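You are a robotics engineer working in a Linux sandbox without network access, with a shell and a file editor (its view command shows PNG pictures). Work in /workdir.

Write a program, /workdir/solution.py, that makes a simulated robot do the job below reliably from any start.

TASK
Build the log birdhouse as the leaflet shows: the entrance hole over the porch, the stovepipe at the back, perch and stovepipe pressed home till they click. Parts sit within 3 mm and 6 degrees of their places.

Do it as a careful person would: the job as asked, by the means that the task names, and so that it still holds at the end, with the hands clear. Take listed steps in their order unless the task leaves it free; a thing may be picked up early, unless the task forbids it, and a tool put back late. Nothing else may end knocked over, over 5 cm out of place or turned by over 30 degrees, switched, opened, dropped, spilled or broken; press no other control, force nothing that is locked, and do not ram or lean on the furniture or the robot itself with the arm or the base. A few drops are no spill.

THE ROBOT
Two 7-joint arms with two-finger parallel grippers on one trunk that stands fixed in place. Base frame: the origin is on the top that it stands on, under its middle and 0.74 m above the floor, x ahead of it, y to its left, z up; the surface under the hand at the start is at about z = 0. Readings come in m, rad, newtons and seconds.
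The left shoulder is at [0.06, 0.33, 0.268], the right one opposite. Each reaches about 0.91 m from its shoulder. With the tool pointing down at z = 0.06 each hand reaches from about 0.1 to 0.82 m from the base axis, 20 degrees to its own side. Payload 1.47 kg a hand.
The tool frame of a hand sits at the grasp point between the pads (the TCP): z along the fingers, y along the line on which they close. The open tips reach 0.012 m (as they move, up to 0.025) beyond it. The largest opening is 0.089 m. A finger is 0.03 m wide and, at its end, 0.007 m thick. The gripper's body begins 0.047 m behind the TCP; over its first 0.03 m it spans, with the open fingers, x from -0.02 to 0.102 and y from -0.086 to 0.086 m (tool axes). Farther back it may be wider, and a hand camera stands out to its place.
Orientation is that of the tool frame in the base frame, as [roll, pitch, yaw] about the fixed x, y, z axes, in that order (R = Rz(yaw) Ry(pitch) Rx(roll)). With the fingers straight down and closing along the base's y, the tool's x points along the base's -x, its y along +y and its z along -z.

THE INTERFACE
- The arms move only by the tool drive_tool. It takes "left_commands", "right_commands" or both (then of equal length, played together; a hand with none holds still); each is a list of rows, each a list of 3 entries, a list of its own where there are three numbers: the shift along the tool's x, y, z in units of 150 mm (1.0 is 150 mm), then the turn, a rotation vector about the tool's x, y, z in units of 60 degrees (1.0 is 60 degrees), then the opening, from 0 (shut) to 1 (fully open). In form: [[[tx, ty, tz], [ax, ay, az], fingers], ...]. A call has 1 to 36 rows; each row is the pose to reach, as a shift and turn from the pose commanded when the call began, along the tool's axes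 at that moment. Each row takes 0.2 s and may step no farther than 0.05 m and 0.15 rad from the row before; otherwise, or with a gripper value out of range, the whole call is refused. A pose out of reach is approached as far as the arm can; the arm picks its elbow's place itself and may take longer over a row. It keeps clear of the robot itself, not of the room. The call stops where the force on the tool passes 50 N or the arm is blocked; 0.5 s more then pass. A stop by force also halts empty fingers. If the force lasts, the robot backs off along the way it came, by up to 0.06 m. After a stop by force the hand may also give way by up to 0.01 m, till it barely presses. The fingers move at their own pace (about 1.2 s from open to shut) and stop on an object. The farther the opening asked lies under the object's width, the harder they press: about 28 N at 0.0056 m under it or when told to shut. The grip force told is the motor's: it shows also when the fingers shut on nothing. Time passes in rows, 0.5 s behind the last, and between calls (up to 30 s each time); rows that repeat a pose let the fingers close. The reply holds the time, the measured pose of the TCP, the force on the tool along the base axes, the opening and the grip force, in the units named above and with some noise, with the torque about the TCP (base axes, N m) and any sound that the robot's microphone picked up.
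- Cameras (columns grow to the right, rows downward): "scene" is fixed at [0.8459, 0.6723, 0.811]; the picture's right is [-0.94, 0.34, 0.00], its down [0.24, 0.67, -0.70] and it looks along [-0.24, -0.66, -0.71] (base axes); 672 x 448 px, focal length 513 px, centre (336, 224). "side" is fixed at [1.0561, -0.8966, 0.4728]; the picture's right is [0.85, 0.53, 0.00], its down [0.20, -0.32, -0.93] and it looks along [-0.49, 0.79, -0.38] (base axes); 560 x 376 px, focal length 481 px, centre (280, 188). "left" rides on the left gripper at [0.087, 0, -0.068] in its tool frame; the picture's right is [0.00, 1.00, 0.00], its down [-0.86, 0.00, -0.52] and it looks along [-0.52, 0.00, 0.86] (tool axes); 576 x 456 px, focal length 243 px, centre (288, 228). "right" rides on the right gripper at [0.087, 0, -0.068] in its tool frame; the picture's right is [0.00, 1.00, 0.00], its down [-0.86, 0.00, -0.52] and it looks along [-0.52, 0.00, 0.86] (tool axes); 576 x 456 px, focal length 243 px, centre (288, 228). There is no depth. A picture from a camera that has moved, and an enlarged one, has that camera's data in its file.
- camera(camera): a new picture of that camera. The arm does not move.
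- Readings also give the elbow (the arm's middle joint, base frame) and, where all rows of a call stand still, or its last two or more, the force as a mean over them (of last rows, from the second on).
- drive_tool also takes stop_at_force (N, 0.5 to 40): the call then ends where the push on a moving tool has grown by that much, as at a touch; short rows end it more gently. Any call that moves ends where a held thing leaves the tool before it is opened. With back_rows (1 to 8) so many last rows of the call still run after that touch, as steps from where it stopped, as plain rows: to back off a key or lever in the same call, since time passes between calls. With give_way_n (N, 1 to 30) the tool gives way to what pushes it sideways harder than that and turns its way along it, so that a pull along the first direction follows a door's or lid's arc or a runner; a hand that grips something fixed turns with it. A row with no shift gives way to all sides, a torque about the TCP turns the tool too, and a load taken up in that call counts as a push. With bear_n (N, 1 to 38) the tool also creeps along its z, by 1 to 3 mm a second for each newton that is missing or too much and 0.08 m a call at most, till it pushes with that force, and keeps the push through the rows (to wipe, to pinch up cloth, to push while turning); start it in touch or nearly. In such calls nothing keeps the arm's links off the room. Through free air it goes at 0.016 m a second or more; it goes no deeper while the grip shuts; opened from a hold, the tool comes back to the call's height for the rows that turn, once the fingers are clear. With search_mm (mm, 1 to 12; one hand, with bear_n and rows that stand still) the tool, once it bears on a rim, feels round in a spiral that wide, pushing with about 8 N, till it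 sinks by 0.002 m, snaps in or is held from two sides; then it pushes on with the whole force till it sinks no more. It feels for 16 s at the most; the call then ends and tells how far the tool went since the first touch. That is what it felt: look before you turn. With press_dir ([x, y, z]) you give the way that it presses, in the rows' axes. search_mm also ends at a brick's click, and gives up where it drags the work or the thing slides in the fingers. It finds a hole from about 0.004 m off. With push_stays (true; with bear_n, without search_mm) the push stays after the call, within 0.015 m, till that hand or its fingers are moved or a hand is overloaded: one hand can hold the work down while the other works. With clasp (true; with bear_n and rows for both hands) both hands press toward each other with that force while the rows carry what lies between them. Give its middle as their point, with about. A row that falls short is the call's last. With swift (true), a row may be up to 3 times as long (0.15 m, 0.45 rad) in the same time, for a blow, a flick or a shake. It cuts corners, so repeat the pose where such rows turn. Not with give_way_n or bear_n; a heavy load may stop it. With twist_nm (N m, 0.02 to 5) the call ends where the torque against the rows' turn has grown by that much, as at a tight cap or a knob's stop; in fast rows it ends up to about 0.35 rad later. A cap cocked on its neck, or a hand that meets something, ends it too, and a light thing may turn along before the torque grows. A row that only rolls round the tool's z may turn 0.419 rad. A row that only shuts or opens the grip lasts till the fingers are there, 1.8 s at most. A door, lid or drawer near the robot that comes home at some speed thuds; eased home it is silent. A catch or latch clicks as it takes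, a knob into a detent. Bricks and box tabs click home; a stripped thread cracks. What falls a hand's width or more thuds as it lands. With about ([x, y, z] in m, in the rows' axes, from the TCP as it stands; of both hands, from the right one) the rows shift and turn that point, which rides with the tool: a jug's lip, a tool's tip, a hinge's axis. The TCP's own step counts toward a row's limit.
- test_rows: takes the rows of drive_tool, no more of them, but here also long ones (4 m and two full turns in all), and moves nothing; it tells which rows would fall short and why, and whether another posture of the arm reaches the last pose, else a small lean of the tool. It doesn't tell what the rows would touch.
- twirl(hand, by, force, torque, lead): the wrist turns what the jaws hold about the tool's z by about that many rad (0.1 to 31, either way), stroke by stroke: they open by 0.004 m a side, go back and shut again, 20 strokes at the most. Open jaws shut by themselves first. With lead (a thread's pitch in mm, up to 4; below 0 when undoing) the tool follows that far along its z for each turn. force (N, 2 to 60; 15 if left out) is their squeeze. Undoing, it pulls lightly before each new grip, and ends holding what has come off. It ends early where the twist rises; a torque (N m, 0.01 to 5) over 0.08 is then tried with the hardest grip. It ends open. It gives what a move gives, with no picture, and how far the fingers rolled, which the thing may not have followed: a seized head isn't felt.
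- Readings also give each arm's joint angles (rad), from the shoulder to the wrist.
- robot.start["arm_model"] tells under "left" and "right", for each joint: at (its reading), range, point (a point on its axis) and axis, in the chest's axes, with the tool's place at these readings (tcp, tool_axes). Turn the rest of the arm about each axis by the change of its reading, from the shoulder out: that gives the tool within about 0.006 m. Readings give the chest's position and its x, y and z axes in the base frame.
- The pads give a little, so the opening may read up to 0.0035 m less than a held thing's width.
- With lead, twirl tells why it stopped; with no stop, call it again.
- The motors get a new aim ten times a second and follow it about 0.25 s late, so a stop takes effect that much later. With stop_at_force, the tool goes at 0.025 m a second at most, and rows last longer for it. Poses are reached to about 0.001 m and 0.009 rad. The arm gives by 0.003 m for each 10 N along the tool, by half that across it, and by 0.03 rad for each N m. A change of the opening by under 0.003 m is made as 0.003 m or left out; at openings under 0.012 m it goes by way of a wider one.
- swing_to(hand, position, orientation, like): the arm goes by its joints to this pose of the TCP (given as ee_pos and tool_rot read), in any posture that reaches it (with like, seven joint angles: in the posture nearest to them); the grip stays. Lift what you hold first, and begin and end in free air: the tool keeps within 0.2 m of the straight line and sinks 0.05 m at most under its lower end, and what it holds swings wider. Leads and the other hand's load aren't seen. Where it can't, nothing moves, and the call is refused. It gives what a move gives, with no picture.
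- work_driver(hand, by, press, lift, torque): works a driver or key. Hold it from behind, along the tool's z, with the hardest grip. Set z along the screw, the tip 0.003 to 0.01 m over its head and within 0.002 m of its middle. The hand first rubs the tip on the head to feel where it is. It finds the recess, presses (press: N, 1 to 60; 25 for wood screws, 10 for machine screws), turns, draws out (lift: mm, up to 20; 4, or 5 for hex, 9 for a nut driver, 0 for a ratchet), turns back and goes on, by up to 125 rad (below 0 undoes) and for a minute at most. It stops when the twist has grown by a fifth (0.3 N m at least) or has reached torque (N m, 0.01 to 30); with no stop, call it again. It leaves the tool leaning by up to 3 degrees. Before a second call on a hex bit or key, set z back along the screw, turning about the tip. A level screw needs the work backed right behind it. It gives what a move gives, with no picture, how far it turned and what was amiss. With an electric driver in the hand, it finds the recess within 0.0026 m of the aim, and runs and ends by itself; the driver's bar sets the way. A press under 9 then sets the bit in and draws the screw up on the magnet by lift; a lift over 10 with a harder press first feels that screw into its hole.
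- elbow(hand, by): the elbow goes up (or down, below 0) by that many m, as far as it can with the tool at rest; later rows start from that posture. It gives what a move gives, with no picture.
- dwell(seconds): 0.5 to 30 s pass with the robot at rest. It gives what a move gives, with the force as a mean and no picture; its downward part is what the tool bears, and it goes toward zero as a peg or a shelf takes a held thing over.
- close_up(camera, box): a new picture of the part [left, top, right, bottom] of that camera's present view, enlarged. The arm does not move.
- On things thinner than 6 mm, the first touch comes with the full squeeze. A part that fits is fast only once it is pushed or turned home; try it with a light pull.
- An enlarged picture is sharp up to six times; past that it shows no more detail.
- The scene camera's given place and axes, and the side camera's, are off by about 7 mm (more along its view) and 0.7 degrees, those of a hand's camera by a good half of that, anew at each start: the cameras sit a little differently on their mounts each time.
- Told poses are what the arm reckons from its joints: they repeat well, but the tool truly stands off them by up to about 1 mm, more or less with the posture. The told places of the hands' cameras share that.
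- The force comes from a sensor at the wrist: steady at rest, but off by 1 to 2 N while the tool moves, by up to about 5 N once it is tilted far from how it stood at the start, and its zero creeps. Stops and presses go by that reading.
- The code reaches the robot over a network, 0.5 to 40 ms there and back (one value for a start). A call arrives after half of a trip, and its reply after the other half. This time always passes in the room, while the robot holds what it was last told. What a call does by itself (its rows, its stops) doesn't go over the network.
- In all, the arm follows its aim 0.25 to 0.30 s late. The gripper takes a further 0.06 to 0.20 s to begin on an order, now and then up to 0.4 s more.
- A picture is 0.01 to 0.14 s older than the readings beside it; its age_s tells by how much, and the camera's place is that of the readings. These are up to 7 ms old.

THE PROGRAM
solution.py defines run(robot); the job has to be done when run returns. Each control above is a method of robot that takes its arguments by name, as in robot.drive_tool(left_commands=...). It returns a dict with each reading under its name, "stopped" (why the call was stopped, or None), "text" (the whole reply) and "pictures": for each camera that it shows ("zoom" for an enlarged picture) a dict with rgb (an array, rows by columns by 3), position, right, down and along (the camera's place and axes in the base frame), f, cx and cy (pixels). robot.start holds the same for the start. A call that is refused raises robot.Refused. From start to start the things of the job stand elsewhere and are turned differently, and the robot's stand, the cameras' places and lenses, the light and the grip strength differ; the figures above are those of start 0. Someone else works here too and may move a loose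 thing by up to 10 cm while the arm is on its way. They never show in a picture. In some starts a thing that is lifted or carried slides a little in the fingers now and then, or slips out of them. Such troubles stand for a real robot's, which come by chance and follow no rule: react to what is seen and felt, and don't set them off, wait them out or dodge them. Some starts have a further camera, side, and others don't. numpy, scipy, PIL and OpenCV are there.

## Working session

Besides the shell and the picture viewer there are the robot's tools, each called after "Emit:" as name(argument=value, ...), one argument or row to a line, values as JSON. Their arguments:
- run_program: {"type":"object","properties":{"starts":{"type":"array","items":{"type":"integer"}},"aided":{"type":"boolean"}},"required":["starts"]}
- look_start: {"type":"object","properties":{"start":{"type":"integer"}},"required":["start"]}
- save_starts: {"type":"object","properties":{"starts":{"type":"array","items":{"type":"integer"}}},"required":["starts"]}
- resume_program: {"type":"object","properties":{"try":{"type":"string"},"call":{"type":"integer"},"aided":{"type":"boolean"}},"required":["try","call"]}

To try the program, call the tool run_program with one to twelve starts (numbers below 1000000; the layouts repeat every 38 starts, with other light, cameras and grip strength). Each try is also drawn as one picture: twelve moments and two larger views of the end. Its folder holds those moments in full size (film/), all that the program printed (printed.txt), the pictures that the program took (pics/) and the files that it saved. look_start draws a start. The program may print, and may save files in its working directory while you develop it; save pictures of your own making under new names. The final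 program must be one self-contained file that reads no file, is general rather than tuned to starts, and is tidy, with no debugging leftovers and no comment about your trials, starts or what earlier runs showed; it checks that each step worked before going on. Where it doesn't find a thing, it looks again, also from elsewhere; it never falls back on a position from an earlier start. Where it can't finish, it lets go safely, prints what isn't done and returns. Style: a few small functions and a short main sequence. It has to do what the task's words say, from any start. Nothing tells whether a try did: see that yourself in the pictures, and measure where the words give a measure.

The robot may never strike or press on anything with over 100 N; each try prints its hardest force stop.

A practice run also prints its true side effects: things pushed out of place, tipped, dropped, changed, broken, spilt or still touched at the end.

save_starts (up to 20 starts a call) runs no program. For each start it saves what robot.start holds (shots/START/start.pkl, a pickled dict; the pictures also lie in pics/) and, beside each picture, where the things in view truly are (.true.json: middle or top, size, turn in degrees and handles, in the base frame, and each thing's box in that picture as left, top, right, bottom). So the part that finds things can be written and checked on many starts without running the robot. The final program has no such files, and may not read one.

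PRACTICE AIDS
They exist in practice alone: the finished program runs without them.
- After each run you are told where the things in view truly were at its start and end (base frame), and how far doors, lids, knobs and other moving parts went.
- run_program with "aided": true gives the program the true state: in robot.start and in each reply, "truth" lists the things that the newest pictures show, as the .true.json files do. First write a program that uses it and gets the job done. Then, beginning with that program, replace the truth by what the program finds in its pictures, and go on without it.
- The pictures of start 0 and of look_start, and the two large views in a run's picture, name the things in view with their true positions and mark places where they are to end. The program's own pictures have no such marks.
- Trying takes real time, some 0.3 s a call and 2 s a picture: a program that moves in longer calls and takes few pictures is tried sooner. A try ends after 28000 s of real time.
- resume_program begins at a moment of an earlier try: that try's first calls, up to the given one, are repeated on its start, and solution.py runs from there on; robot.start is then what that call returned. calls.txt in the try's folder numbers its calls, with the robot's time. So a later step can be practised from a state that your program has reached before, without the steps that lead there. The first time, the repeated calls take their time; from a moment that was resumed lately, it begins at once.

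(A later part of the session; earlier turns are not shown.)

```bash
cd /workdir && cat src/e_bench.py && cat cl.py && cat lg.sh && cat dev/log.py
```

```text
# ---------------------------------------------------------------- the workbench

KIT = ['roof', 'gable', 'gable'] + ['log'] * 12 + ['sill', 'sill', 'perch', 'stovepipe']
LOOKOUTS = [(440, 400), (640, 400), (640, 190), (440, 190), (440, -190), (640, -190), (640, -400), (440, -400)]
# The height of each part's origin over what it lies on, and its pitch there.
LYING = {'roof': (0.7, 0), 'gable': (10.8, 0), 'log': (10.8, 0), 'sill': (0, 0), 'perch': (6.8, -2.7),
         'stovepipe': (6.4, -7.4)}


class Bench:
    """What the robot knows of the table, and its ways of moving and looking there."""

    def __init__(self, robot):
        self.arms, self.refusal = [Arm(robot, name) for name in ('left', 'right')], robot.Refused
        self.base, self.fixed, self.parts, self.lost, self.tried = None, [], [], [], []
        self.floor, self.working, self.handling, self.searched = np.zeros(CELLS, np.float32), None, None, False

    def others(self, part=None):
        return self.fixed + [other for other in self.parts if other is not part]

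    def loose(self):
        return [part for part in self.parts if not part.placed]

    def clutter(self, *leaving):
        return Clutter(self.floor, [part for part in self.others() if part not in leaving], self.tried)

    def bed(self, kind):
        """The part from which this kind's seat is reckoned."""
        return next(part for part in self.parts if part.kind == 'roof') if kind == 'stovepipe' else self.base

    def missing(self):
        return list((Counter(KIT) - Counter(part.kind for part in self.parts)).elements())

    def lose(self, part):
        part.placed = self.searched = False
        self.parts.remove(part)
        self.lost.append(part)

    # Moving.

    def skyline(self, load):
        """The height to keep over. It allows for loose parts that have been shifted, and for any not yet found."""
        standing = widen(np.maximum(self.floor, relief(self.others(load))), 28)
        loose = widen(relief([part for part in self.loose() if part is not load]), 110)
        return np.maximum(np.maximum(standing, loose), 110 if self.missing() else 32) + 10

    def travel(self, arm, goal, move=None, opening=None):
        """Takes the hand, and the part that it moves, over everything to the goal or to right above it."""
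        if self.working not in (None, arm):
            self.park()
        self.working, points = arm, hand_skin(10, 88 if arm.gap > 40 else 40)
        if move:
            points = np.r_[points, carry(inv(move.grasp), part_skin(move.part.kind, 5))]
        arm.cross(goal, points, self.skyline(move and move.part))
        arm.move([arm.aim], opening, rest=1)

    def park(self):
        if self.working:
            self.travel(self.working, self.working.parking)
        self.working = None

    # Looking.

    def look(self, target, distance, bearings, elevation=68, arms=None):
        """A picture of the target from the handiest of these bearings; None if the hands can get to none."""
        poses = np.array([viewpoint(target, distance, bearing, elevation) for bearing in bearings])
        choices = []
        for arm in arms or self.arms:
            joints, strain = arm.postures(poses)
            effort = strain + 0.2 * np.abs(joints - arm.joints).max(1) + (arm is not self.working) / 2
            choices += [(cost - arm.side * target[1] / 150, arm, pose) for cost, pose in zip(effort, poses) if cost < 6]
        if not choices:
            return None
        _, arm, pose = min(choices, key=lambda choice: choice[0])
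        self.travel(arm, pose)
        return arm.picture()

    def scan(self, targets, bearing):
        views = [self.look((x, y, 0), 310, [np.sign(y) * bearing], 85)
                 or self.look((x, y, 0), 310, range(0, 360, 45), 75) for x, y in targets]
        return [view for view in views if view]

    def find_missing(self, views=()):
        """Looks where parts were last seen, then over the whole table from several sides, till all are found."""
        first, views = bool(views), list(views)
        for part in self.lost:
            self.inspect(part, views)
        for bearing in (None, -90, 0, 150):
            if bearing is not None and self.missing():
                views += self.scan(LOOKOUTS, bearing)
                self.doubt(views)
            for kinds in views and (('roof', 'gable', 'log'), ('sill', 'perch', 'stovepipe')):
                for part in search([kind for kind in self.missing() if kind in kinds], views, self.others()):
                    if self.refine(part, best_views(views, part.pose[:3, 3])) > 0.65 and first:
                        self.parts.append(part)
                    else:
                        self.inspect(part, views)
        self.lost, self.searched = [part for part in self.lost if part.kind in self.missing()], True

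    def inspect(self, hint, views):
        """Adds slanting pictures from all round the hint to the views, and finds a missing part of its kind there."""
        if hint.kind in self.missing():
            middle = hint.pose[:3, 3] * (1, 1, 0) + (0, 0, 30)
            around = [self.look(middle, 270, [bearing + k for k in both(25)], 62) for bearing in range(0, 360, 90)]
            views += [view for view in around if view]
            views += self.scan([middle[:2]] * (around.count(None) > 1), 90)
            self.doubt(views)
            part = rummage(hint.kind, views, self.others(), self.floor, middle)
            if part:
                self.parts.append(part)
                self.refine(part, best_views(views, part.pose[:3, 3]))

    def doubt(self, views):
        """Gives up as lost the loose parts that are plainly not where they were."""
        for view in views:
            view.cover(self.others())
        for part in self.loose():
            near = [view for view in best_views(views, part.pose[:3, 3], 3) if overlooks(view, part.pose[:3, 3])]
            if near and len(marks(part.shape, part.pose, near)) >= 40:
                pose = align(part.shape, part.pose, near, np.multiply(SPREAD[part.kind], 0.25))
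                if support(part.shape, pose, near) < 0.4:
                    self.lose(part)

    def lying(self, part, x, y, yaw):
        """The pose in which the part would lie at this place; a sill may slope over the edge of the board."""
        (height, pitch), place = LYING[part.kind], shift(x, y) @ turn('z', yaw)
        if part.kind != 'sill':
            return shift(z=self.floor[cells_of(place[:3, 3])] + height) @ place @ turn('y', pitch)
        sole = level(np.linspace(-70, 70, 71), np.linspace(-11, 11, 12), 1).reshape(-1, 3)
        along, across, z = linprog((0, 0, 1), -sole, -self.floor[cells_of(carry(place, sole))], bounds=(None, None)).x
        return place @ twist(np.r_[0, 0, z, np.degrees(np.arctan([across, -along, 0]))])

    def raised(self, part):
        """Whether the part rests on others."""
        return part.pose[2, 3] > self.base.pose[2, 3] + BOARD + LYING[part.kind][0] + 8

    def refine(self, part, views):
        """Measures a loose part afresh, as lying flat if the views allow that. Returns how well they agree."""
        for view in views:
            view.cover(self.others(part))
        shape, rolls = part.shape, part.kind == 'log'
        free = align(shape, part.pose, views, np.multiply(SPREAD[part.kind], 0.3), (10, 6, 4, 3, 2))
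        flat = self.lying(part, *free[:2, 3], heading(free))
        tries = [(0, (6, 4, 3, 2, 1.5))] + [(y, (3, 2, 1.5)) for y in both(3, 6)]
        lies = [max((align(shape, flat @ shift(y=y), views, (3, 3, 0.3, 0.1, 0.1, 3), reaches) for y, reaches in tries),
                    key=lambda pose: evidence(shape, pose, views))]
        lies += [align(shape, flat @ over, views, (3, 3, 0.3, 8, 0.1, 3), axes=inv(over))
                 for over in [turn('x', roll(free))] * rolls + ROLLED.get(part.kind, [])]
        scores = [evidence(shape, pose, views) for pose in lies]
        scores[:2] = [score + share * (30 + abs(score)) for score, share in zip(scores, (0.15, 0.08 * rolls))]
        flat = lies[np.argmax(scores)]
        even = np.ptp(self.floor[cells_of(carry(flat, part_skin(part.kind, 9) * (1, 0.1 if rolls else 1, 1)))]) < 1
        alike = rolls or flat[2, :3] @ free[2, :3] > 0.7
        lead = -1 if buried(part.kind, flat, relief(self.others(part))) else 0.25 if even and alike else 0.03
        part.pose = flat if support(shape, flat, views) + lead >= support(shape, free, views) else free
        if rolls:
            part.pose = unrolled(part.pose) @ turn('x', roll(part.pose))
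        return support(shape, part.pose, views)

    def side_views(self, part):
        """Slanting pictures of both faces of a gable or of the roof."""
        yaw = heading(part.pose)
        views = [self.look(part.pose[:3, 3] + (0, 0, 50), 230, [yaw + side + k for k in (0, 20, -20)], 52)
                 for side in (90, -90)]
        views = [view for view in views if view]
        if not views or self.refine(part, views) < 0.5:
            self.lose(part)
            raise Trouble(f'the {part.kind} is not where it was')
        return views


def entrance(gable, views):
    """How much the gable's face changes along its grain where the entrance hole would be, in all of the views."""
    changes = []
    for view in views:
        side = np.sign(carry(inv(gable.pose), view.camera[None, :3, 3])[0, 1])
        face = carry(gable.pose, level(np.linspace(-18, 18, 9), np.arange(18, 42), 4.9 * side)[..., [0, 2, 1]])
        if view.shows(face, 0).mean() > 0.9:
            changes.append(norm(np.diff(np.log(pixels(view.rgb, view.project(face)) + 20), 2, axis=0), axis=2).mean())
    return min(changes, default=0.18)


def find_base(bench):
    """The base's pose, roughly."""
    for y, bearing in ((0, 90), (0, -90), (80, 0), (-80, 180)):
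        view = bench.look((490, y, 40), 240, [bearing], 72, bench.arms[:1])
        if view:
            view.arm.board_colour = board_colour([view])
            for base in search(['base'], [view], [], ((380, 580), (-160, 160))):
                if support(base.shape, base.pose, [view]) > 0.7:
                    return shift(*base.pose[:2, 3], RESTING['base']) @ turn('z', heading(base.pose))
    raise Trouble('the base was not found')


def mount(views, lens, base, reaches):
    """The camera's pose on the hand and the base's pose, near the given ones, that agree with the views."""
    def scene(values):
        return [(v, v.tool @ lens @ twist(values[:6]), SHAPES['base'], base @ twist(values[6:])) for v in views]

    values = settle(scene, (4, 4, 5, 0.6, 0.6, 0.6, 5, 5, 0.1, 0.1, 0.1, 2), reaches)
    return lens @ twist(values[:6]), base @ twist(values[6:])


def calibrate(bench, arm, base):
    """Finds how the hand's camera sits from pictures of the base's pins. Returns the base's pose and the pictures."""
    shape, views, zooms, trials = SHAPES['base'], [], [], []
    for bearing in (90, 0, -90, 180):
        view = bench.look(carry(base, np.array([[20, 0, 35]]))[0], 215, [arm.side * bearing], arms=[arm])
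        if view:
            views.append(view)
            zooms.append(arm.close_up(view, carry(base, box((-62, 112), (-62, 62), (0, 90)))))
    base = align(shape, base, views, (6, 6, 0.1, 0.1, 0.1, 3), (14, 10, 8, 6))
    for (x, y), z in itertools.product([(0, 0), (6, 0), (-6, 0), (0, 6), (0, -6)], both(8, 16, 24)):
        arm.lens, pose = mount(views, LENS @ shift(x, y, z), base, (12, 8, 6, 4, 3, 2))
        trials.append((support(shape, pose, views) - abs(x + y) / 100, arm.lens, pose))
    _, arm.lens, base = max(trials, key=lambda trial: trial[0])
    arm.lens, base = mount(zooms, arm.lens, base, (10, 6, 4, 3, 2, 2))
    if len(zooms) < 3 or support(shape, base, zooms) < 0.6:
        raise Trouble(f'the {arm.name} camera could not be calibrated')
    return base, views


def get_to_know(bench):
    """Finds the base, calibrates both cameras on it, and finds the leaflet and the parts."""
    for arm in bench.arms[::-1]:
        bench.working = arm
        bench.park()
    base, views = find_base(bench), []
    for arm, lookouts in zip(bench.arms, (LOOKOUTS[3::-1], LOOKOUTS[4:])):
        base, own = calibrate(bench, arm, base)
        bench.base = bench.base or Part('base', base)
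        arm.shift_by(bench.base.pose[:3, 3] - base[:3, 3])
        own += bench.scan(lookouts, 90)
        arm.board_colour = board_colour(own)
        views += own
    for view in views:
        view.cover([])
    leaflet = Part('leaflet', fit('leaflet', spots('leaflet', views, ((220, 380), (-150, 150)))[0][1], views))
    bench.floor, bench.fixed = ground(bench.base), [bench.base, leaflet]
    for arm in bench.arms:
        arm.leaflet_top = carry(leaflet.pose, leaflet.shape[0][0][2:4])
    bench.find_missing(views)
import re,sys
for R in sys.argv[1:]:
    out=[];step=None;last=None;j=0
    for l in open(R+'/log.txt'):
        if 'STEP' in l or 'END' in l:
            if step and last is not None and step not in('perch','stovepipe'): out.append('%s%.1f%s'%(step[0],last-2.5,'j'*j)+seat)
            step=l.split()[-1];last=None;j=0;seat=''
        m=re.search(r'feel \(4, 1\) short \S+ \[\s*\S+\s+\S+\s+(\S+?)\s*\]',l)
        if m: last=float(m[1])
        if ' press (' in l: j+=1
        m=re.search(r' seat \[\s*\S+\s+\S+\s+(\S+)',l)
        if m: seat='(%s)'%m[1]
    print(R[5:],' '.join(out))
#!/bin/bash
# brief view of a try's log
for d in "$@"; do echo "== $d"; grep -v "^ *File\|^    [ a-z~^]*[a-z~^]\|Traceback" $d/log.txt | grep "DETOUR\|INJECT\|CASE\|RUMMAGE\|PRINT\|LOSE\|!!\|stop\|text\|FOUND; missing \['\|room\|unlike\|press\|rim\|Error" | cut -c1-${W:-170} | uniq -f2 | head -${N:-30}; done
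import os,time,traceback,pickle
np.set_printoptions(precision=1,suppress=True,linewidth=170)
_S={'n':0,'clock':0,'calls':0,'t0':time.time()}
_F=open('log.txt','w')
def _p(*a): print('%4d %4.0fs'%(_S['calls'],_S['clock']),*a,flush=True,file=_F)
def _draw(v,items,tag):
    im=v.rgb[...,::-1].astype(np.uint8).copy()
    for sh,T in items:
        for a in outline(v,sh,T):
            for p in a[2]: cv2.circle(im,tuple(np.round(p*16).astype(int).tolist()),9,(255,255,0),-1,cv2.LINE_AA,4)
    cv2.imwrite('d%04d_%s.jpg'%(_S['calls'],tag),im)
class _Rec:
    def __init__(s,robot): s.r=robot;s.start=robot.start;s.Refused=robot.Refused
    def __getattr__(s,k):
        def f(**kw):
            _S['calls']+=1
            try: r=getattr(s.r,k)(**kw)
            except s.Refused as e: _p('   stop: REFUSED',k,str(e)[:90]);raise
            _S['clock']=r.get('clock',_S['clock'])
            for key in r:
                if 'leant' in key: _p('   !!',key,r['left_joint angles' if 'left' in key else 'right_joint angles']);_S['leant']=_S.get('leant',0)+1
                if 'heard' in key: _p('   !!',key,r[key])
            if k in('swing_to','drive_tool') and 'bench' in _S and _S['bench'].working:
                a=_S['bench'].working;q=np.array(r[a.name+'_joint angles']);rm=a.room(a.chain(q[None])[2])[0]
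                if rm<1.08: _p('   room %.2f'%rm,q.tolist())
                if k=='swing_to' and np.abs(q-kw['like']).max()>.5: _p('   unlike',q.tolist(),np.round(kw['like'],2).tolist())
            if r.get('stopped') and 'as much as was asked' not in r['stopped']: _p('   stop:',r['stopped'][11:75])
            if k=='drive_tool' and 'out of reach' in r['text']: _p('   text:',' | '.join(l for l in r['text'].split('\n') if not l.startswith(('left_','right_','chest','clock')))[:500])
            return r
        return f
def _wrap(owner,name,after):
    get=(lambda:owner[name]) if isinstance(owner,dict) else (lambda:getattr(owner,name))
    f=get()
    def g(*a,**k):
        pre=after(None,None,*a,**k)
        try: r=f(*a,**k)
        except Trouble as e:
            after(pre or (),e,*a,**k);raise
        after(pre or (),r,*a,**k);return r
    owner.__setitem__(name,g) if isinstance(owner,dict) else setattr(owner,name,g)
def _pic(pre,r,arm):
    if pre is not None: _S['view']=r;_S.setdefault('views',[]).append((_S['calls'],arm.name,r.told,r.gap))
def _refine(pre,r,b,part,views):
    if pre is None: return (part.pose,)
    if _S.get('quiet'): return
    _p(' refine',part.kind,'sup %.2f'%support(part.shape,part.pose,views),untwist(inv(pre[0])@part.pose),'z %.1f roll %.0f'%(part.pose[2,3],roll(part.pose)));_draw(views[-1],[(part.shape,part.pose)],'refine')
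def _mg(pre,r,bench,move,*a):
    if pre is None: return (move.grasp,)
    if move.seat is not None and r is None and norm(move.part.pose[:2,3]-move.goal[:2,3])<6:
        B=_S['bench'].bed(move.part.kind);v=_S['view'];v.cover([p for p in _S['bench'].parts if p.placed and p is not B]+[move.part])
        T=align(B.shape,B.pose,[v],(1.5,1.5,.1,.1,.1,.5),(4,3,2));_p('  bed',(T-B.pose)[:2,3],len(marks(B.shape,T,[v])),'%.2f'%support(B.shape,T,[v]));v.cover([])
    v=_S['view'];_p(' inhand',r,'gap %.1f'%move.arm.gap,'sup %.2f'%support(move.part.shape,move.part.pose,[v]),'slip',untwist(pre[0]@inv(move.grasp)),'vs goal',move.goal is not None and untwist(inv(move.goal)@move.part.pose));_draw(v,[(move.part.shape,move.part.pose)],'hand')
def _feel(pre,r,arm,goal,*a,**k):
    if pre is not None: _p(' feel',a,'short %.1f'%r if not isinstance(r,Trouble) else r,arm.tool[:3,3]-goal[:3,3],'F',arm.force)
def _fetch(pre,r,b,m):
    if pre is None:
        T=m.part.pose@m.grasp;U=m.goal@m.grasp
        _p('FETCH' if m.seat is not None else 'DETOUR'+('-PASS' if m.sequel else ''),m.part.kind,m.arm.name,'w%.0f'%m.grip.width,'cost %.1f'%m.cost,'at',m.part.pose[:3,3],'to',m.goal[:3,3],'tilt %.0f/%.0f'%(np.degrees(np.arccos(np.clip(-T[2,2],-1,1))),np.degrees(np.arccos(np.clip(-U[2,2],-1,1)))),'G',m.grasp[:3,3],'open',m.opening,'real %.0f'%(time.time()-_S['t0']))
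    else: _p(' fetched',r,'gap %.1f'%m.arm.gap,'q3 %.2f'%m.arm.joints[2])
def _lose(pre,r,b,part):
    if pre is None: _p('LOSE',part.kind,part.pose[:3,3]);'view' in _S and _draw(_S['view'],[(part.shape,part.pose)],'lose')
def _fm(pre,r,b,*a):
    _S['quiet']=pre is None
    if pre is not None: _p('FOUND; missing',b.missing(),[(p.kind[:2],*p.pose[:3,3].round().astype(int).tolist(),round(roll(p.pose))) for p in b.parts if p not in pre])
    else: return list(b.parts)
def _rim(pre,r,g,views):
    if pre is not None: _p(' rim %.2f'%r,g.pose[:2,3])
def _install(pre,r,b,*a):
    if pre is None:
        _S['bench']=b
        pickle.dump(dict(base=b.base.pose,fixed=[(p.kind,p.pose) for p in b.fixed],parts=[(p.kind,p.pose,p.placed) for p in b.parts],working=b.working and b.working.name,
            arms={x.name:(x.lens,x.offset,x.board_colour,x.aim,x.opening,x.gap) for x in b.arms},views=_S['views']),open('state%04d.pkl'%_S['calls'],'wb'))
        _p('STEP',a[0]);_S['views']=_S['views'][-40:]
def _cs(pre,r,b,part):
    if pre is None: return (part.pose,)
    v=_S['view']
    r=align(part.shape,part.pose,[v],(1.5,)*6)
    _p(' seat',untwist(inv(pre[0])@r),'sup %.2f'%support(part.shape,r,[v]));_draw(v,[(part.shape,r)],'seat')
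def print(*a,_print=print,**k):
    if not k: _p('PRINT',*a)
    _print(*a,**k)
def _sl(pre,r,arm,goal,*a,**k):
    if pre is not None and TRACK: _p('  slide',arm.tool[:3,3]-goal[:3,3],untwist(arm.tool@inv(goal))[3:])
def _pr(pre,r,arm,*a,**k):
    if pre is not None: _p(' press',a,r,arm.tool[:3,3],arm.force)
TRACK=0
_wrap(Arm,'slide',_sl);_wrap(Arm,'press',_pr);_wrap(Arm,'jiggle',_pr)
_G=globals();_wrap(_G,'check_seat',_cs)
_wrap(Arm,'picture',_pic);_wrap(Bench,'refine',_refine);_wrap(_G,'measure_grasp',_mg);_wrap(Arm,'feel',_feel);_wrap(_G,'fetch',_fetch);_wrap(Bench,'lose',_lose);_wrap(Bench,'find_missing',_fm);_wrap(_G,'entrance',_rim);_wrap(_G,'install',_install)
_run=run
def run(robot):
    try: _run(_Rec(robot))
    except Exception: traceback.print_exc(file=_F);print(traceback.format_exc()[-100:])
    print('END real %.0f'%(time.time()-_S['t0']),'leant',_S.get('leant',0))
def _rk(pre,r,b,s):
    _p('RAKE' if pre is None else ' raked',s.pose[:3,3],'head %.0f roll %.0f'%(heading(s.pose),roll(s.pose)))
_wrap(_G,'rake',_rk)
```

```bash
cd /workdir && cat src/a_geom.py
```

```text
"""Builds the log birdhouse with two arms, guided by the cameras on their hands.

Lengths are in mm and angles in degrees (joint angles in rad); poses are 4 x 4 matrices.
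"""
import functools
import itertools
from collections import Counter

import cv2
import numpy as np
from numpy.linalg import inv, norm
from scipy.ndimage import maximum_filter1d
from scipy.optimize import linprog
from scipy.spatial import ConvexHull
from scipy.spatial.transform import Rotation


class Trouble(Exception):
    """A step did not go as it should have."""


# ---------------------------------------------------------------- poses

def frame(position=(0, 0, 0), rotation=np.eye(3)):
    pose = np.eye(4)
    pose[:3, :3], pose[:3, 3] = rotation, position
    return pose


def shift(x=0, y=0, z=0):
    return frame((x, y, z))


def twist(six):
    """The pose made of three shifts and a rotation vector."""
    return frame(six[:3], Rotation.from_rotvec(six[3:], degrees=True).as_matrix())


def untwist(pose):
    return np.r_[pose[:3, 3], Rotation.from_matrix(pose[:3, :3]).as_rotvec(degrees=True)]


def turn(axis, angle):
    return twist(np.eye(6)[3 + 'xyz'.index(axis)] * angle)


def carry(pose, points):
    """The points in the outer frame; the pose may be a stack of poses."""
    return points @ np.swapaxes(pose[..., :3, :3], -1, -2) + pose[..., None, :3, 3]


def heading(pose):
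    return np.degrees(np.arctan2(pose[1, 0], pose[0, 0]))


def apart(first, second):
    """Distance and angle between two poses."""
    step = untwist(inv(first) @ second)
    return norm(step[:3]), norm(step[3:])


def between(stops, count):
    """The poses on straight lines through the stops, in so many steps from each to the next."""
    return np.array([start @ twist(untwist(inv(start) @ end) * k / count)
                     for start, end in zip(stops, stops[1:]) for k in range(count)] + [stops[-1]])


def ramp(value, low, high):
    return np.clip((value - low) / (high - low), 0, 1)


def both(*sizes):
    return (0,) + tuple(size * sign for size in sizes for sign in (1, -1))


DOWN = turn('x', 180)


# ---------------------------------------------------------------- shapes
# A shape is a list of convex solids, each given by its corners and its colour.

CIRCLE = np.linspace(0, 2 * np.pi, 36, endpoint=False)


def lathe(*profile):
    """A solid round the x axis, from pairs of x and radius."""
    return np.array([(x, r * np.cos(a), r * np.sin(a)) for x, r in profile for a in CIRCLE])


def post(x, y, *profile):
    """A solid round an upright axis, from pairs of z and radius."""
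    return lathe(*profile)[:, [1, 2, 0]] + (x, y, 0)


def box(xs, ys, zs):
    return np.array(list(itertools.product(xs, ys, zs)), float)


def bar(xs, section):
    """A solid along x, from the y and z of its section's corners."""
    return np.array([(x, y, z) for x in xs for y, z in section], float)


def billet(xs, low, high):
    """A length of round log, sawn flat at two heights."""
    z = np.clip(11 * np.sin(CIRCLE), low, high)
    return bar(xs, np.c_[np.sign(np.cos(CIRCLE)) * np.sqrt(121 - z * z), z])


def notched(colour, low, mouths):
    floor = max(low, -5.25)
    return ([(billet((-70, 70), floor, 5.25), colour)]
            + [(billet(xs, low, 10.5), colour) for xs in ((-70, -59.7), (-36.3, 36.3), (59.7, 70))]
            + [(post(x, 0, (z, 3.7)), 'hole') for x in (-PIN, PIN) for z in mouths])


def fingertip(gap):
    """How far the fingertips reach beyond the TCP."""
    return np.sqrt(55 ** 2 - (gap / 2 - 9) ** 2) - 30.1


def pads(gap):
    tip = fingertip(gap)
    arc = [(11 + 4 * np.sin(a), tip - 4 + 4 * np.cos(a)) for a in CIRCLE[:10:3]] + [(15, tip - 39)]
    return [(np.array([(s * x, side * y, z) for x, z in arc for s in (-1, 1) for y in (gap / 2, gap / 2 + 6.5)]),
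             'black') for side in (-1, 1)]


def hand(gap):
    tip, y = fingertip(gap), gap / 2
    knuckle = (52 + 0.41 * gap, -36 - 0.35 * gap)
    finger = [bar((-11, 11), [(y + 2, tip - 10), (y + 13, tip - 10), (y + 32, tip - 58), (y + 2, tip - 58)]),
              bar((-15, 15), [(y + 1, tip - 39), (y + 17, tip - 39), (27, -60), (12, -60)]),
              bar((-8, 8), [(y + 20, tip - 50), knuckle, (50, -85), (y + 20, -60)])]
    body = [np.r_[box((-20, 28), (-50, 50), [-47]), box((-38, 38), (-48, 48), [-150])],
            box((-45, 45), (-45, 45), (-290, -150)), box((-57, -30), (-20, 20), (-122, -84)),
            np.r_[box((76, 106), (-12, 12), (-96, -64)), box([38], (-6, 6), (-126, -112))]]
    return pads(gap) + [(solid, 'black') for solid in finger + [f * (1, -1, 1) for f in finger] + body]


PIN, PORCH, PEG, RIDGE = 48, 100, -55, 89
BACK = 40
SHAPES = {
    'base': [(post(PORCH, 0, (0, 4.1)), 'hole')]
            + [(post(x, y, (0, 2.7), (78, 2.7), (81, 1.8)), 'bark') for x in (-PIN, PIN) for y in (-PIN, PIN)],
    'leaflet': [(bar((0, -1.5), [(-210, 0), (210, 0), (-210, 297), (210, 297)]) @ turn('y', 28)[:3, :3], 'paper')],
    'sill': notched('pale', 0, (5.25, -0.01)),
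    'log': notched('bark', -10.5, (5.25,)),
    'gable': [(billet((-70, 70), -10.5, 9.8), 'bark'),
              (bar((-5.05, 5.05), [(-70, 9.6), (0, 67.2), (70, 9.6)])[:, [1, 0, 2]], 'plank'),
              (box((-0.05, 0.05), (-3.5, 3.5), (67.1, 67.2)), 'tip')],
    'roof': [(bar((-78, 78), [(s * 83.2, 3.4), (s * 79.8, -0.7), (0, 69.6), (0, 76.5)]), 'green') for s in (-1, 1)]
            + [(bar((-81.8, 81.8), [(s * y, z) for s in (-1, 1) for y, z in ((8, 68.5), (8, 86), (5, RIDGE))]), 'bark'),
               (post(PEG, 0, (RIDGE, 3.2), (RIDGE + 8, 2.6)), 'tip')],
    'perch': [(lathe((-9.7, 3), (-7.3, 4), (0, 4)), 'bark'), (lathe((0, 7.9), (6, 7.1)), 'bark'),
              (lathe((0, 7.1), (62, 7.1)), 'bark'), (lathe((61.5, 7.5), (65, 11), (69.3, 11), (70.8, 8.7)), 'bark')],
    'stovepipe': [(lathe((0, 8), (9, 8)), 'steel'), (lathe((9, 7.5), (27.6, 7.5)), 'steel'),
                  (lathe((27.6, 11.6), (28.7, 11.6), (36.2, 0.4)), 'steel')],
}
BOARD, FRONT = -11, 239.5
JIG = ([box((-99.5, FRONT), (-450, 450), [BOARD]), box((-83, 133), (-88, 88), [0]), post(170.5, 189, (0, 11))]
       + [post(x, y, (81, 5)) for x in (-PIN, PIN) for y in (-PIN, PIN)])
# The other ways in which a part may lie, reckoned from how it stands.
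ROLLED = {'log': [turn('x', angle) for angle in (30, 60, 90, -60, -30)], 'sill': [shift(z=10.5) @ turn('x', 180)],
          'gable': [turn('z', yaw) @ turn('x', angle) for yaw in (0, 180) for angle in (20, 40, 60, 80, 95)]}


def skin(solids, spacing):
    """Points spread over the surfaces of convex solids."""
    points = []
    for corners in solids:
        for a, b, c in corners[ConvexHull(corners).simplices]:
            a, b, c = min((a, b, c), (b, c, a), (c, a, b), key=lambda ends: norm(ends[1] - ends[2]))
            u, v = np.meshgrid(*(np.linspace(0, 1, int(norm(side) / spacing) + 2) for side in (b - a, c - b)))
            points.append(a + u.reshape(-1, 1) * (b - a + v.reshape(-1, 1) * (c - b)))
    points = np.concatenate(points)
    return points[np.unique(np.rint(points / (0.8 * spacing)), axis=0, return_index=True)[1]].astype(np.float32)


@functools.cache
def part_skin(kind, spacing):
    return skin([corners for corners, colour in SHAPES[kind] if colour != 'hole'], spacing)


@functools.cache
def hand_skin(shut, opening):
    """The room that a hand needs to open and to draw back."""
    swept = [np.r_[a, b, b - (0, 0, BACK)] for (a, _), (b, _) in zip(hand(shut), hand(opening))]
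    tips = [np.r_[a, b] for (a, _), (b, _) in zip(pads(shut), pads(opening))]
    return np.concatenate(tips + [skin(swept[:4] + swept[5:6], 4), skin(swept[4:5] + swept[6:], 9)]).astype(np.float32)


class Part:
    def __init__(self, kind, pose):
        self.kind, self.pose, self.shape = kind, pose, SHAPES[kind]
        self.placed = False

    @property
    def overturned(self):
        return self.kind in ('sill', 'gable') and self.pose[2, 2] < 0.5


# ---------------------------------------------------------------- maps of heights

CORNER, CELLS = np.array([60, -760]), (860, 1520)


def cells_of(points):
    return tuple(np.clip(points[..., k] - (CORNER[k] - 0.5), 0, CELLS[k] - 1).astype(np.int32) for k in (0, 1))


def widen(grid, radius):
    return cv2.dilate(grid, cv2.getStructuringElement(cv2.MORPH_ELLIPSE * (radius < 10), (2 * radius + 1,) * 2))


def relief(parts):
    """A map, in cells of 1 mm, of how high the parts reach."""
    grid = np.zeros(CELLS, np.float32)
    for points in (carry(part.pose, part_skin(part.kind, 1.5)) for part in parts):
        np.maximum.at(grid, cells_of(points), points[:, 2].astype(np.float32))
    return grid


def ground(base):
    grid = np.zeros(CELLS, np.float32)
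    for corners in (carry(base.pose, corners) for corners in JIG):
        rim = cv2.convexHull(np.rint(corners[:, :2] - CORNER)[:, ::-1].astype(np.int32))
        cv2.fillConvexPoly(grid, rim, corners[:, 2].mean())
    return grid


def buried(kind, pose, heap):
    """Whether a part in this pose would cut through the things on a map."""
    core = carry(pose, part_skin(kind, 2.5) * (1, 0.1, 1))
    return (heap[cells_of(core)] > core[:, 2] + 5).mean() > 0.03
```

```bash
cd /workdir && python3 cl.py runs/04[2-6]_* ; grep -n -A32 " 51[0-9] .*feel (4, 1)" runs/043_start49/log.txt | cut -c1-170 | head -70
```

```text
042_start10 s0.2(0.4) s0.0(0.1) l0.2(-0.1) l0.4(0.1) l0.0(-0.) l-0.4(-0.1) l5.4jjjjj(-0.1) l0.1(0.2) l-0.2(0.1) l0.2(0.4) l5.3jj(0.1) l0.8(0.3) l0.4(0.1) l0.5(0.4) g0.0(0.4) g0.7(-0.3) r1.1(-0.3)
042_start13 s-0.1(-0.) s-0.1(-0.) l-0.3(-0.4) l-0.7(-0.2) l-0.1(-0.2) l1.1(-0.3) l4.8j(0.1) l4.8j(0.2) l0.8(0.2) l-0.5(-0.) l0.0(-0.3) l0.0(-0.3) l0.1(0.) l-0.3(0.2) g1.0(1.1) g0.3(0.4) r0.4(-0.7)
042_start14 s0.1(-0.4) s0.0(-0.4) l-0.1(-0.3) l-0.7(-0.1) l0.2(-0.) l-0.4(-0.3) l0.2(-0.) l4.6jjj(-0.1) l-0.3(0.2) l-0.5(0.2) l0.0(-0.2) l-0.4(-0.2) l0.0(0.) l-0.8(-0.3) g0.4(0.3) g0.0(-0.4) r0.4(-0.5)
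042_start17 s-0.8(-1.1) s-2.6(-0.5) l-0.5(-0.1) l-0.1(0.3) l4.0jjjjj(1.3) l4.2j(-0.3) l-0.7(-0.4) l-0.4(0.3) l-0.4(-0.3) l-0.6(-0.4) l-1.0(0.) l-0.3jjjjjjjjjj(-0.3) l-0.4(0.1) l-0.1(-0.1) g0.3(0.3) g-0.5(-0.3) r0.2(-0.5)
042_start19 s0.0(-0.7) s-0.3(-0.3) l-0.1(-0.2) l-0.3(-0.) l-0.5(-0.3) l-0.7(-0.3) l-0.7(-0.3) l3.9j(-0.3) l4.6j(-0.4) l-0.2(-0.1) l-0.2(0.1) l4.6j(-0.1) l4.4jjj(0.4) l-0.6(0.2) g0.8(-0.2) g-0.1(-0.1) r0.4(-0.8)
042_start38 s0.2(0.3) s-2.6(-0.1) l-0.3(0.) l-0.4(0.1) l-0.1(-0.1) l-0.3(0.) l-0.2(0.1) l-0.3(-0.3) l5.0jjj(-0.1) l0.0(0.1) l0.1(0.2) l-0.5(-0.1) l-0.5(0.3) l-0.2(0.2) g0.1(0.) g-0.4(0.1) r1.3(-0.5)
043_start39 s0.0(-0.3) s0.0(-0.2) l-0.6(0.1) l-0.5(0.1) l4.4jjj(0.) l-1.0(-0.4) l-0.2(-0.1) l-0.5(0.1) l-0.5(0.1) l4.1j(0.1) l-0.5(0.2) l4.8j(0.) l4.8jjjjj(1.2) l3.9j(-0.3) g6.2jjjjjjjj(0.) g3.9j(-0.5) r0.2(-0.7)
043_start40 s0.3(0.2) s0.0(0.) l-0.7(-0.1) l-0.5(-0.1) l-0.3(-0.2) l-0.9(-0.2) l4.4j(-0.3) l-1.0(-0.2) l-0.1(-0.2) l-0.3(-0.2) l-0.3(0.1) l-0.4(0.4) l-0.4(-0.5) l4.8j(0.3) g0.2(0.6) g0.3(0.3) r0.3(-0.7)
043_start41 s-3.6(-0.1) s-0.2(0.1) l-0.3(-0.) l-1.1(-0.2) l0.1(-0.2) l-0.7(-0.2) l-0.4(0.7) l-0.3(-0.1) l0.8(0.2) l-0.3(0.1) l0.0(0.2) l0.2(-0.) l-0.1(0.4) l5.5j(-0.2) g1.3j(0.6) g0.8(-0.1) r0.6(-0.)
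043_start42 s-0.1(0.3) s-0.2(-0.2) l-0.2(-0.2) l4.9j(0.1) l0.0(0.) l4.3j(-0.3) l-0.4(-0.4) l-0.5(0.) l0.4(0.1) l0.1(0.3) l-0.2(-0.2) l0.2(0.2) l0.6(0.3) l0.3(-0.3) g4.5j(0.5) g0.3(-0.2) r0.4(-0.6)
043_start45 s0.3(0.) s-0.2(-0.2) l-0.3(0.) l-0.5(-0.5) l-0.6(0.1) l-1.0(-0.4) l-0.2(-0.4) l-0.4(0.2) l-1.0(-0.) l-0.9(0.1) l-0.2(0.4) l-2.1(0.1) l0.0(0.2) l-0.4(0.3) g0.0(-0.7) g1.6j(0.1) r0.7(-0.9)
043_start46 s0.2
043_start49 s-0.1(-1.1) s-2.8(-0.1) l-0.8(-0.7) l0.0(-0.2) l-0.6(-0.4) l-0.1(-0.4) l-0.5(-0.3) l-0.4(-0.1) l-0.7(0.1) l-0.6(0.3) l4.0jj(0.4) l-0.5(-0.2) l5.0j(-0.3) l-0.3(0.1) g0.3(0.2) g4.9jjjjjjjjjjjjjjjjjjjj(-0.) r0.5(-0.9)
043_start52 s-0.2(0.) s-0.4(-0.1) l-0.4(-0.4) l-0.4(-0.5) l-0.5(0.1) l-0.2(-0.5) l-0.3(0.1) l4.5j(0.4) l-0.3(0.3) l-0.4(-0.2) l4.5j(-0.7) l4.0j(-0.3) l-0.1(0.2) l-1.2(-0.4) g0.4(0.3) g0.2(-0.) r0.3(-0.6)
044_start43 
044_start44 
044_start47 
044_start48 
045_start43 s-2.2(-0.1) s-0.4(-0.5) l0.2(-0.2) l-0.3(-0.7) l-0.4(0.) l0.1(-0.2) l0.4(0.3) l-0.1(-0.) l-0.5(0.3) l1.2(1.) l4.4j(0.1) l0.0(0.) l0.6(0.5) l-0.3(0.3) g5.2j(0.7) g0.1(-0.7) r0.7(-0.7)
045_start44 s0.2(-1.3) s-2.3(-0.7) l-0.4(-0.2) l-0.6(0.1) l4.1jj(-0.4) l-0.8(-0.5) l-0.6(-0.3) l4.2jj(-0.4) l-0.4(-0.1) l-0.8(-0.4) l-0.8(-0.2) l-0.5(-0.3) l0.2(-0.2) l3.9jjjjjjjjjjj(-0.1) g0.5jjjjjjjjjj(-0.1) g-0.2(-0.6) r0.2(-0.7)
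045_start47 s-0.1jjjjjjjjjjjjjjjjjjjjjjjjjjjjjjjjjjjjjjjjjjjjjjjjjj
045_start48 s-0.4(-0.1) s-0.6(-0.6) l-0.6(-0.5) l-0.5(-0.1) l0.0(-0.1) l-2.8jjjjjjjjjjjjjjjjjjjjjjjjjjjjjjjjjjjjjjjjjjjjjjjjjj
046_start47 s-0.1(0.2) s8.0jjjjj(-0.6) l-0.8(-0.1) l-0.4(-0.2) l-0.5(0.) l-0.3(-0.3) l4.7j(0.4) l3.8j(-0.2) l0.0(0.7) l0.1(-0.) l4.2jj(0.8) l-0.5(-0.2) l0.2(0.3) l0.5(0.2) g4.4jjj(0.5) g0.2jjjjjjjjjj(0.1) r0.4(-0.7)
046_start48 s0.0(-0.2) s-0.3(-0.6) l3.7j(-0.5) l-0.4(-0.1) l4.3jjj(-0.1) l-0.1(0.2) l4.6jjjjj(0.4) l-0.4(-0.5) l0.7(0.3) l-0.4(0.3) l0.0(0.1) l0.0(-0.4) l0.3(0.1) l0.0(0.2) g0.8(0.5) g0.0(0.1) r0.8(-0.6)
046_start50 s-0.1(-0.6) s-1.6(-0.2) l-0.6(-0.1) l0.0(0.) l-0.4(-0.1) l-1.0(-0.4) l0.0(0.2) l-0.4(-0.1) l-0.5(0.6) l-0.1(0.1) l4.9jjj(0.1) l-0.1(0.2) l-0.2(0.3) l1.1(0.3) g0.4(0.9) g0.0(-0.5) r0.6(-0.7)
046_start51 s0.2(-0.4) s-3.2(-0.4) l-0.2(-0.2) l-0.5(-0.) l5.4jjj(0.1) l0.2(0.4) l0.0(0.2) l0.0(-0.) l0.2(-0.3) l0.2(0.3) l-0.4(-0.2) l0.1(0.1) l-1.4
273: 519  750s  feel (4, 1) short 7.5 [ 0.2 -0.7  7.5] F [-0.1  0.1  0.8]
274- 520  753s  press (1.2,) None [416.9 -52.2 162.8] [-0.6  0.4  4.6]
275- 521  756s  press (1.8,) None [417.2 -53.1 162.7] [-0.2 -0.1  5.5]
276- 522  758s  press (2.4,) None [417.2 -53.1 162.6] [-0.5 -0.1  5.4]
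277- 523  761s  press (1.5,) None [417.2 -52.9 162.4] [ 0.  -0.3  5.3]
278- 524  764s  press (2.1,) None [417.4 -53.  162.4] [-1.8  1.6  6.5]
279- 525  764s   bed [0. 0.] 10 0.00
280- 525  764s  inhand None gap 10.1 sup 0.88 slip [-0.2 -0.1  0.1 -0.1 -0.1  0. ] vs goal [ 1.4  0.9  4.6  0.1 -0.3  0. ]
281- 526  767s  press (1.2,) None [417.6 -52.8 162.5] [-2.2  2.5  8.3]
282- 527  770s  press (1.8,) None [417.4 -52.7 162.5] [ 0.2 -0.1  5.1]
283- 528  773s  press (2.4,) None [417.6 -52.6 162.5] [0.  0.3 5.3]
284- 529  776s  press (1.5,) None [417.7 -52.5 162.4] [-1.1  2.   6.4]
285- 530  778s  press (2.1,) None [417.8 -52.7 162.5] [-1.6  2.   6.6]
286- 531  778s   bed [0. 0.] 11 0.00
287- 531  778s  inhand None gap 10.1 sup 0.87 slip [ 0.3 -0.   0.1 -0.  -0.2 -0. ] vs goal [ 1.5  0.8  4.2  0.  -0.4 -0. ]
288- 531  778s PRINT plain gable: the gable did not go all the way down
289- 535  790s  feel (8,) short 0.0 [-0.2  0.1 -0.1] F [-0.1 -0.3 -0.4]
290- 536  793s  feel (4, 1) short 2.2 [-0.  -0.1  2.2] F [-0.3 -0.2  0.3]
291- 538  795s FETCH gable left w10 cost 0.2 at [480.   89.8  19.4] to [416.7 -51.2  97.3] tilt 0/0 G [ 0.   0.  60.8] open 20 real 1749
292- 542  798s  refine gable True sup 0.97 [ 0.5  0.1  0.2  0.1  0.  -0.1] z 19.7 roll -0
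293- 543  800s  feel (6,) short 0.0 [-0.6  0.3 -0.1] F [-0.2 -0.5  0. ]
294- 544  802s  feel (4, 1) short 0.0 [-0.4 -0.1 -0.2] F [-0.3 -0.4  0.1]
295- 547  805s  inhand None gap 10.1 sup 0.97 slip [ 0.4 -0.1 -0.2 -0.1 -0.1 -0.1] vs goal [-141.2   63.5  -65.9    0.1    0.2   89.8]
296- 547  805s  fetched None gap 10.1 q3 0.00
297- 551  810s   bed [0.1 0. ] 2 0.01
298- 551  810s  inhand None gap 10.1 sup 0.93 slip [ 0.2  0.   0.  -0.  -0.3  0. ] vs goal [ 0.3  0.  89.1  0.1 -0.4  0.1]
299- 553  812s   bed [0. 0.] 6 0.00
300- 553  812s  inhand None gap 10.1 sup 0.95 slip [ 0.1  0.  -0.1 -0.   0.   0. ] vs goal [-0.5 -0.7 20.9 -0.2 -0.1  0.1]
301- 556  816s  feel (3.5, 1.5) short 0.0 [ 0.2 -0.8 -0.2] F [-0.8 -0.5 -0.2]
302- 557  817s  feel (8,) short 0.0 [ 0.4 -0.2 -0.2] F [-1.5 -0.9 -0.5]
303- 558  819s  feel (4, 1) short 7.4 [ 0.2 -0.4  7.4] F [-0.9 -0.5  0.2]
304- 559  822s  press (1.2,) None [417.2 -52.4 163.1] [-1.2 -0.9  3. ]
305- 560  824s  press (1.8,) None [417.4 -52.6 163. ] [-2.7  0.8  6.5]
```

```bash
cd /workdir && cat src/d_plan.py
```

```text
# ---------------------------------------------------------------- planning grasps

class Clutter:
    """What stands in a hand's way, and the poses in which grasps have been tried."""

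    def __init__(self, floor, parts, tried):
        things, self.tried = relief(parts), tried
        self.margins = [(widen(np.maximum(floor + over, things + beside * (things > 0)), beside), cost)
                        for beside, over, cost in ((1, -1.3, np.inf), (1, 0.3, 3), (3, 0.3, 2), (6, 1.8, 0.6))]

    def cost(self, arm, tools, width, opening):
        """How awkward each of these poses is for the arm and its hand."""
        cost = arm.postures(tools)[1] if len(tools) else np.zeros(0)
        reached = np.isfinite(cost)
        points = carry(tools[reached].astype(np.float32), hand_skin(width, opening))
        cells = cells_of(points)
        for grid, penalty in self.margins:
            cost[reached] += np.where((grid[cells] > points[..., 2]).any(1), penalty, 0)
        for pose in self.tried:
            cost += 3 * ((norm(tools[:, :3, 3] - pose[:3, 3], axis=1) < 15) & (tools[:, :3, 2] @ pose[:3, 2] > 0.99))
        free = np.isfinite(cost)
        if free.any():
            drawn_back = np.r_[shift(z=110) @ tools[free], tools[free] @ shift(z=-BACK)]
            cost[free] += 0.2 * arm.postures(drawn_back)[1].reshape(2, -1).sum(0)
        return cost


@functools.cache
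def hand_planes(gap):
    return [np.float32(ConvexHull(corners).equations - (0, 0, 0, 4 * (k > 7)))
            for k, (corners, _) in enumerate(hand(gap))]


def within_hand(points, gap, margin=0):
    """Whether any of these points, in the tool's frame, lies within the margin of a hand."""
    return any(((planes[:, :3] @ points.T + planes[:, 3:]).max(0) < margin).any() for planes in hand_planes(gap))


class Grip:
    """A way to hold a part across this width. Its axes have x along the line gripped and z toward the hand.

    The choices are the places along that line, the fingers' reaches below it, the hand's pitches along it and
    its leans across it, each with the best first. The pads have to touch the part over the shortest length.
    """

    def __init__(self, kind, width, axes, choices, shortest=5):
        self.kind, self.width, self.axes, self.choices, self.shortest = kind, width, axes, choices, shortest

    def length(self, grasp):
        """The length over which the pads would touch the part; below zero if they can't."""
        tip = fingertip(self.width)
        points = carry(inv(grasp).astype(np.float32), part_skin(self.kind, 1 if self.kind == 'stovepipe' else 2.5))
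        points = points[points[:, 2] < tip + 0.5]
        if within_hand(points, self.width + 2):
            return -1
        between = points[(np.abs(points[:, 0]) < 15) & (points[:, 2] > tip - 39)]
        touching = [between[side * between[:, 1] > self.width / 2 - 0.8, 0] for side in (-1, 1)]
        return min(np.ptp(line) if len(line) else -1 for line in touching)

    def grasps(self):
        """The costs of the tool's poses in the part's frame that hold it, and these poses, cheapest first."""
        (places, reaches, pitches, _), found = self.choices, []
        for place, reach, pitch, lean, flip in itertools.product(*self.choices, (0, 180)):
            grasp = (self.axes @ shift(place) @ turn('x', lean) @ shift(z=4 - reach) @ turn('y', pitch)
                     @ shift(-11 * np.sign(pitch)) @ turn('z', flip) @ DOWN @ shift(z=4 - fingertip(self.width)))
            length = self.length(grasp)
            cost = (abs(place - places[0]) / 25 + abs(pitch - pitches[0]) / 25 + 0.5 * reaches.index(reach)
                    + abs(lean) / (1.5 if self.kind == 'sill' else 12) + 3 * ramp(length, 16, 5)
                    + 1.5 * (self.kind == 'stovepipe' and flip > 0))
            if length >= self.shortest:
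                found.append((cost, grasp))
        found.sort(key=lambda choice: choice[0])
        return np.array([cost for cost, _ in found]), np.array([grasp for _, grasp in found])


ACROSS = turn('z', 90)
SLANTS = (45, 35, 55, 25, 0, 15, -15, -30)
GRIPS = [
    Grip('log', 22, shift(), (both(10, 20, 32, 55), (8, 5.5, 3), both(15, 30), both(8, 15, 21))),
    Grip('sill', 22, shift(), (both(10, 20, 35, 55), (-0.7, -2), both(12, 25, 40), both(5, 10, 15))),
    Grip('sill', 22, DOWN, (both(20, 35)[::-1], (6, 4), both(20, 40), both(5))),
    Grip('gable', 10, shift(z=48), (both(12, 25, 35), (12, 4, 22), both(15, 30, 45), both())),
    Grip('gable', 77.8, shift(z=28.4) @ turn('x', -90), (both(), (3, 1.5), both(15, 30), both()), 0),
    Grip('roof', 16, shift(z=80), (both(15, 30), (5,), both(15, 30), both())),
    Grip('perch', 14, shift(), ((30, 38, 22, 46, 14, 54, 6), (6.5, 4), SLANTS, both(10))),
    Grip('perch', 80.5, shift(30.55) @ ACROSS, (both(6), (5, 3), both(20), both()), 0),
    Grip('stovepipe', 16, shift(), ((9, 12, 6, 15, 3, 0, -4, -8), (6, 4.5), SLANTS, both(10))),
    Grip('stovepipe', 36.2, shift(18.1) @ ACROSS, (both(6), (5, 3), both(20), both()), 0),
]


def roll(pose):
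    return (np.degrees(np.arctan2(pose[2, 1], pose[2, 2])) + 90) % 180 - 90


def unrolled(pose):
    return pose @ turn('x', -np.degrees(np.arctan2(pose[2, 1], pose[2, 2])))


class Move:
    """Which arm takes a part with which grip, grasp and opening, and to which pose.

    A move that puts the part in has its seat; one that passes it on has the other hand's move to follow.
    """

    def __init__(self, cost, arm, part, grip, grasp, opening, goal=None):
        self.cost, self.arm, self.part, self.grip, self.grasp = cost, arm, part, grip, grasp
        self.opening, self.origin, self.goal, self.seat, self.sequel = opening, part.pose, goal, None, None


def pickups(arm, part, clutter, batch=60):
    """Batches of the grasps that are free where the part lies: least own cost, costs, grip, grasps and opening."""
    upright = turn('x', -roll(part.pose) * (part.kind == 'log'))
    for grip in GRIPS:
        if grip.kind == part.kind and (part.pose @ upright @ grip.axes)[2, 2] > 0.5:
            costs, choices = grip.grasps
            for first, play in itertools.product(range(0, len(costs), batch), (10, 5)):
                own, some = costs[first:first + batch], upright @ choices[first:first + batch]
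                cost = own + (play < 10) + clutter.cost(arm, part.pose @ some, grip.width, grip.width + play)
                free = np.isfinite(cost)
                yield own[0], cost[free], grip, some[free], grip.width + play


def can_grip(arms, part, clutter):
    return any(len(batch[1]) for arm in arms for batch in pickups(arm, part, clutter))


def cheapest(arms, part, goals, clutter, limit=30):
    """The best way, if any, to bring the part to one of the goals, which come as pairs of cost and pose."""
    best, poses = None, np.array([pose for _, pose in goals])
    for arm in arms:
        for least, costs, grip, some, opening in pickups(arm, part, clutter):
            if least + 1 > limit:
                break
            some, costs = some[costs < limit], costs[costs < limit]
            there = clutter.cost(arm, (poses[None] @ some[:, None]).reshape(-1, 4, 4), grip.width, grip.width + 6)
            total = there.reshape(len(some), len(goals)) + costs[:, None] + [cost for cost, _ in goals]
            if total.size and total.min() < limit:
                which, goal = np.unravel_index(total.argmin(), total.shape)
                limit, best = total.min(), Move(total.min(), arm, part, grip, some[which], opening, poses[goal])
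    return best


def clash(first, second):
    """Whether two hands that hold the same part would come too near each other."""
    return any(within_hand(carry(inv(one.grasp) @ other.grasp, hand_skin(other.grip.width, other.opening)), gap, 6)
               for one, other in ((first, second), (second, first)) for gap in (one.grip.width, one.opening))


def meet(giving, taking, clutter):
    """Completes a move that passes a part on with the handiest pose in which the two hands face each other."""
    across = giving.grasp[:3, 2] - taking.grasp[:3, 2]
    pose = frame(rotation=Rotation.align_vectors([(0, taking.arm.side, 0)], [across])[0].as_matrix())
    poses = np.array([shift(630, 0, 220) @ turn('z', yaw) @ turn('y', spin) @ pose
                      for yaw in both(25) for spin in range(0, 360, 20)])
    costs = sum(move.cost + clutter.cost(move.arm, poses @ move.grasp, move.grip.width, move.opening)
                for move in (giving, taking))
    move = Move(costs.min(), giving.arm, giving.part, giving.grip, giving.grasp, giving.opening, poses[costs.argmin()])
    move.sequel = taking
    return move


def turn_over(arms, part, clutter):
    """A move, if any, that passes an overturned part to the other hand, which takes it the usual way."""
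    usual, moves = next(grip for grip in GRIPS if grip.kind == part.kind), []
    for giver, taker in (arms, arms[::-1]):
        givings = [Move(cost, giver, part, grip, grasp, opening) for _, costs, grip, some, opening
                   in pickups(giver, part, clutter) for cost, grasp in zip(costs, some)]
        takings = [Move(cost, taker, part, usual, grasp @ shift(z=3), usual.width + 14)
                   for cost, grasp in zip(*usual.grasps)]
        for giving in sorted(givings, key=lambda move: move.cost)[:8]:
            fitting = (taking for taking in takings if not clash(giving, taking))
            moves += [meet(giving, taking, clutter) for taking in itertools.islice(fitting, 8)]
    return min((move for move in moves if move.cost < 30), key=lambda move: move.cost, default=None)


def seats(kind, pose):
    """The poses in which a hand may leave a part that belongs at this one, with their costs."""
    if kind in PLUGS:
        ways = [pose @ turn('x', angle) for angle in range(0, 360, 20)]
    else:
        ways = [pose] if kind == 'roof' else [pose, pose @ turn('z', 180)]
    return [(cost, shift(z=drop) @ way) for way in ways for cost, drop in ((0, 0), (2, 4))]


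PLUGS = ('perch', 'stovepipe')
UPRIGHT = turn('y', -90)
COURSES, EAVES = 0.5 + 10.9 * np.arange(7), 77.3
STEPS = ([('perch', shift(PORCH) @ UPRIGHT), ('sill', shift(y=PIN)), ('sill', shift(y=-PIN))]
         + [('log', shift(side, 0, COURSES[course]) @ ACROSS if course % 2 else shift(0, side, COURSES[course]))
            for course in range(1, 7) for side in (PIN, -PIN)]
         + [('entrance gable', shift(PIN, 0, EAVES) @ ACROSS), ('plain gable', shift(-PIN, 0, EAVES) @ ACROSS),
            ('roof', shift(z=EAVES)), ('stovepipe', shift(PEG, 0, RIDGE) @ UPRIGHT)])
```

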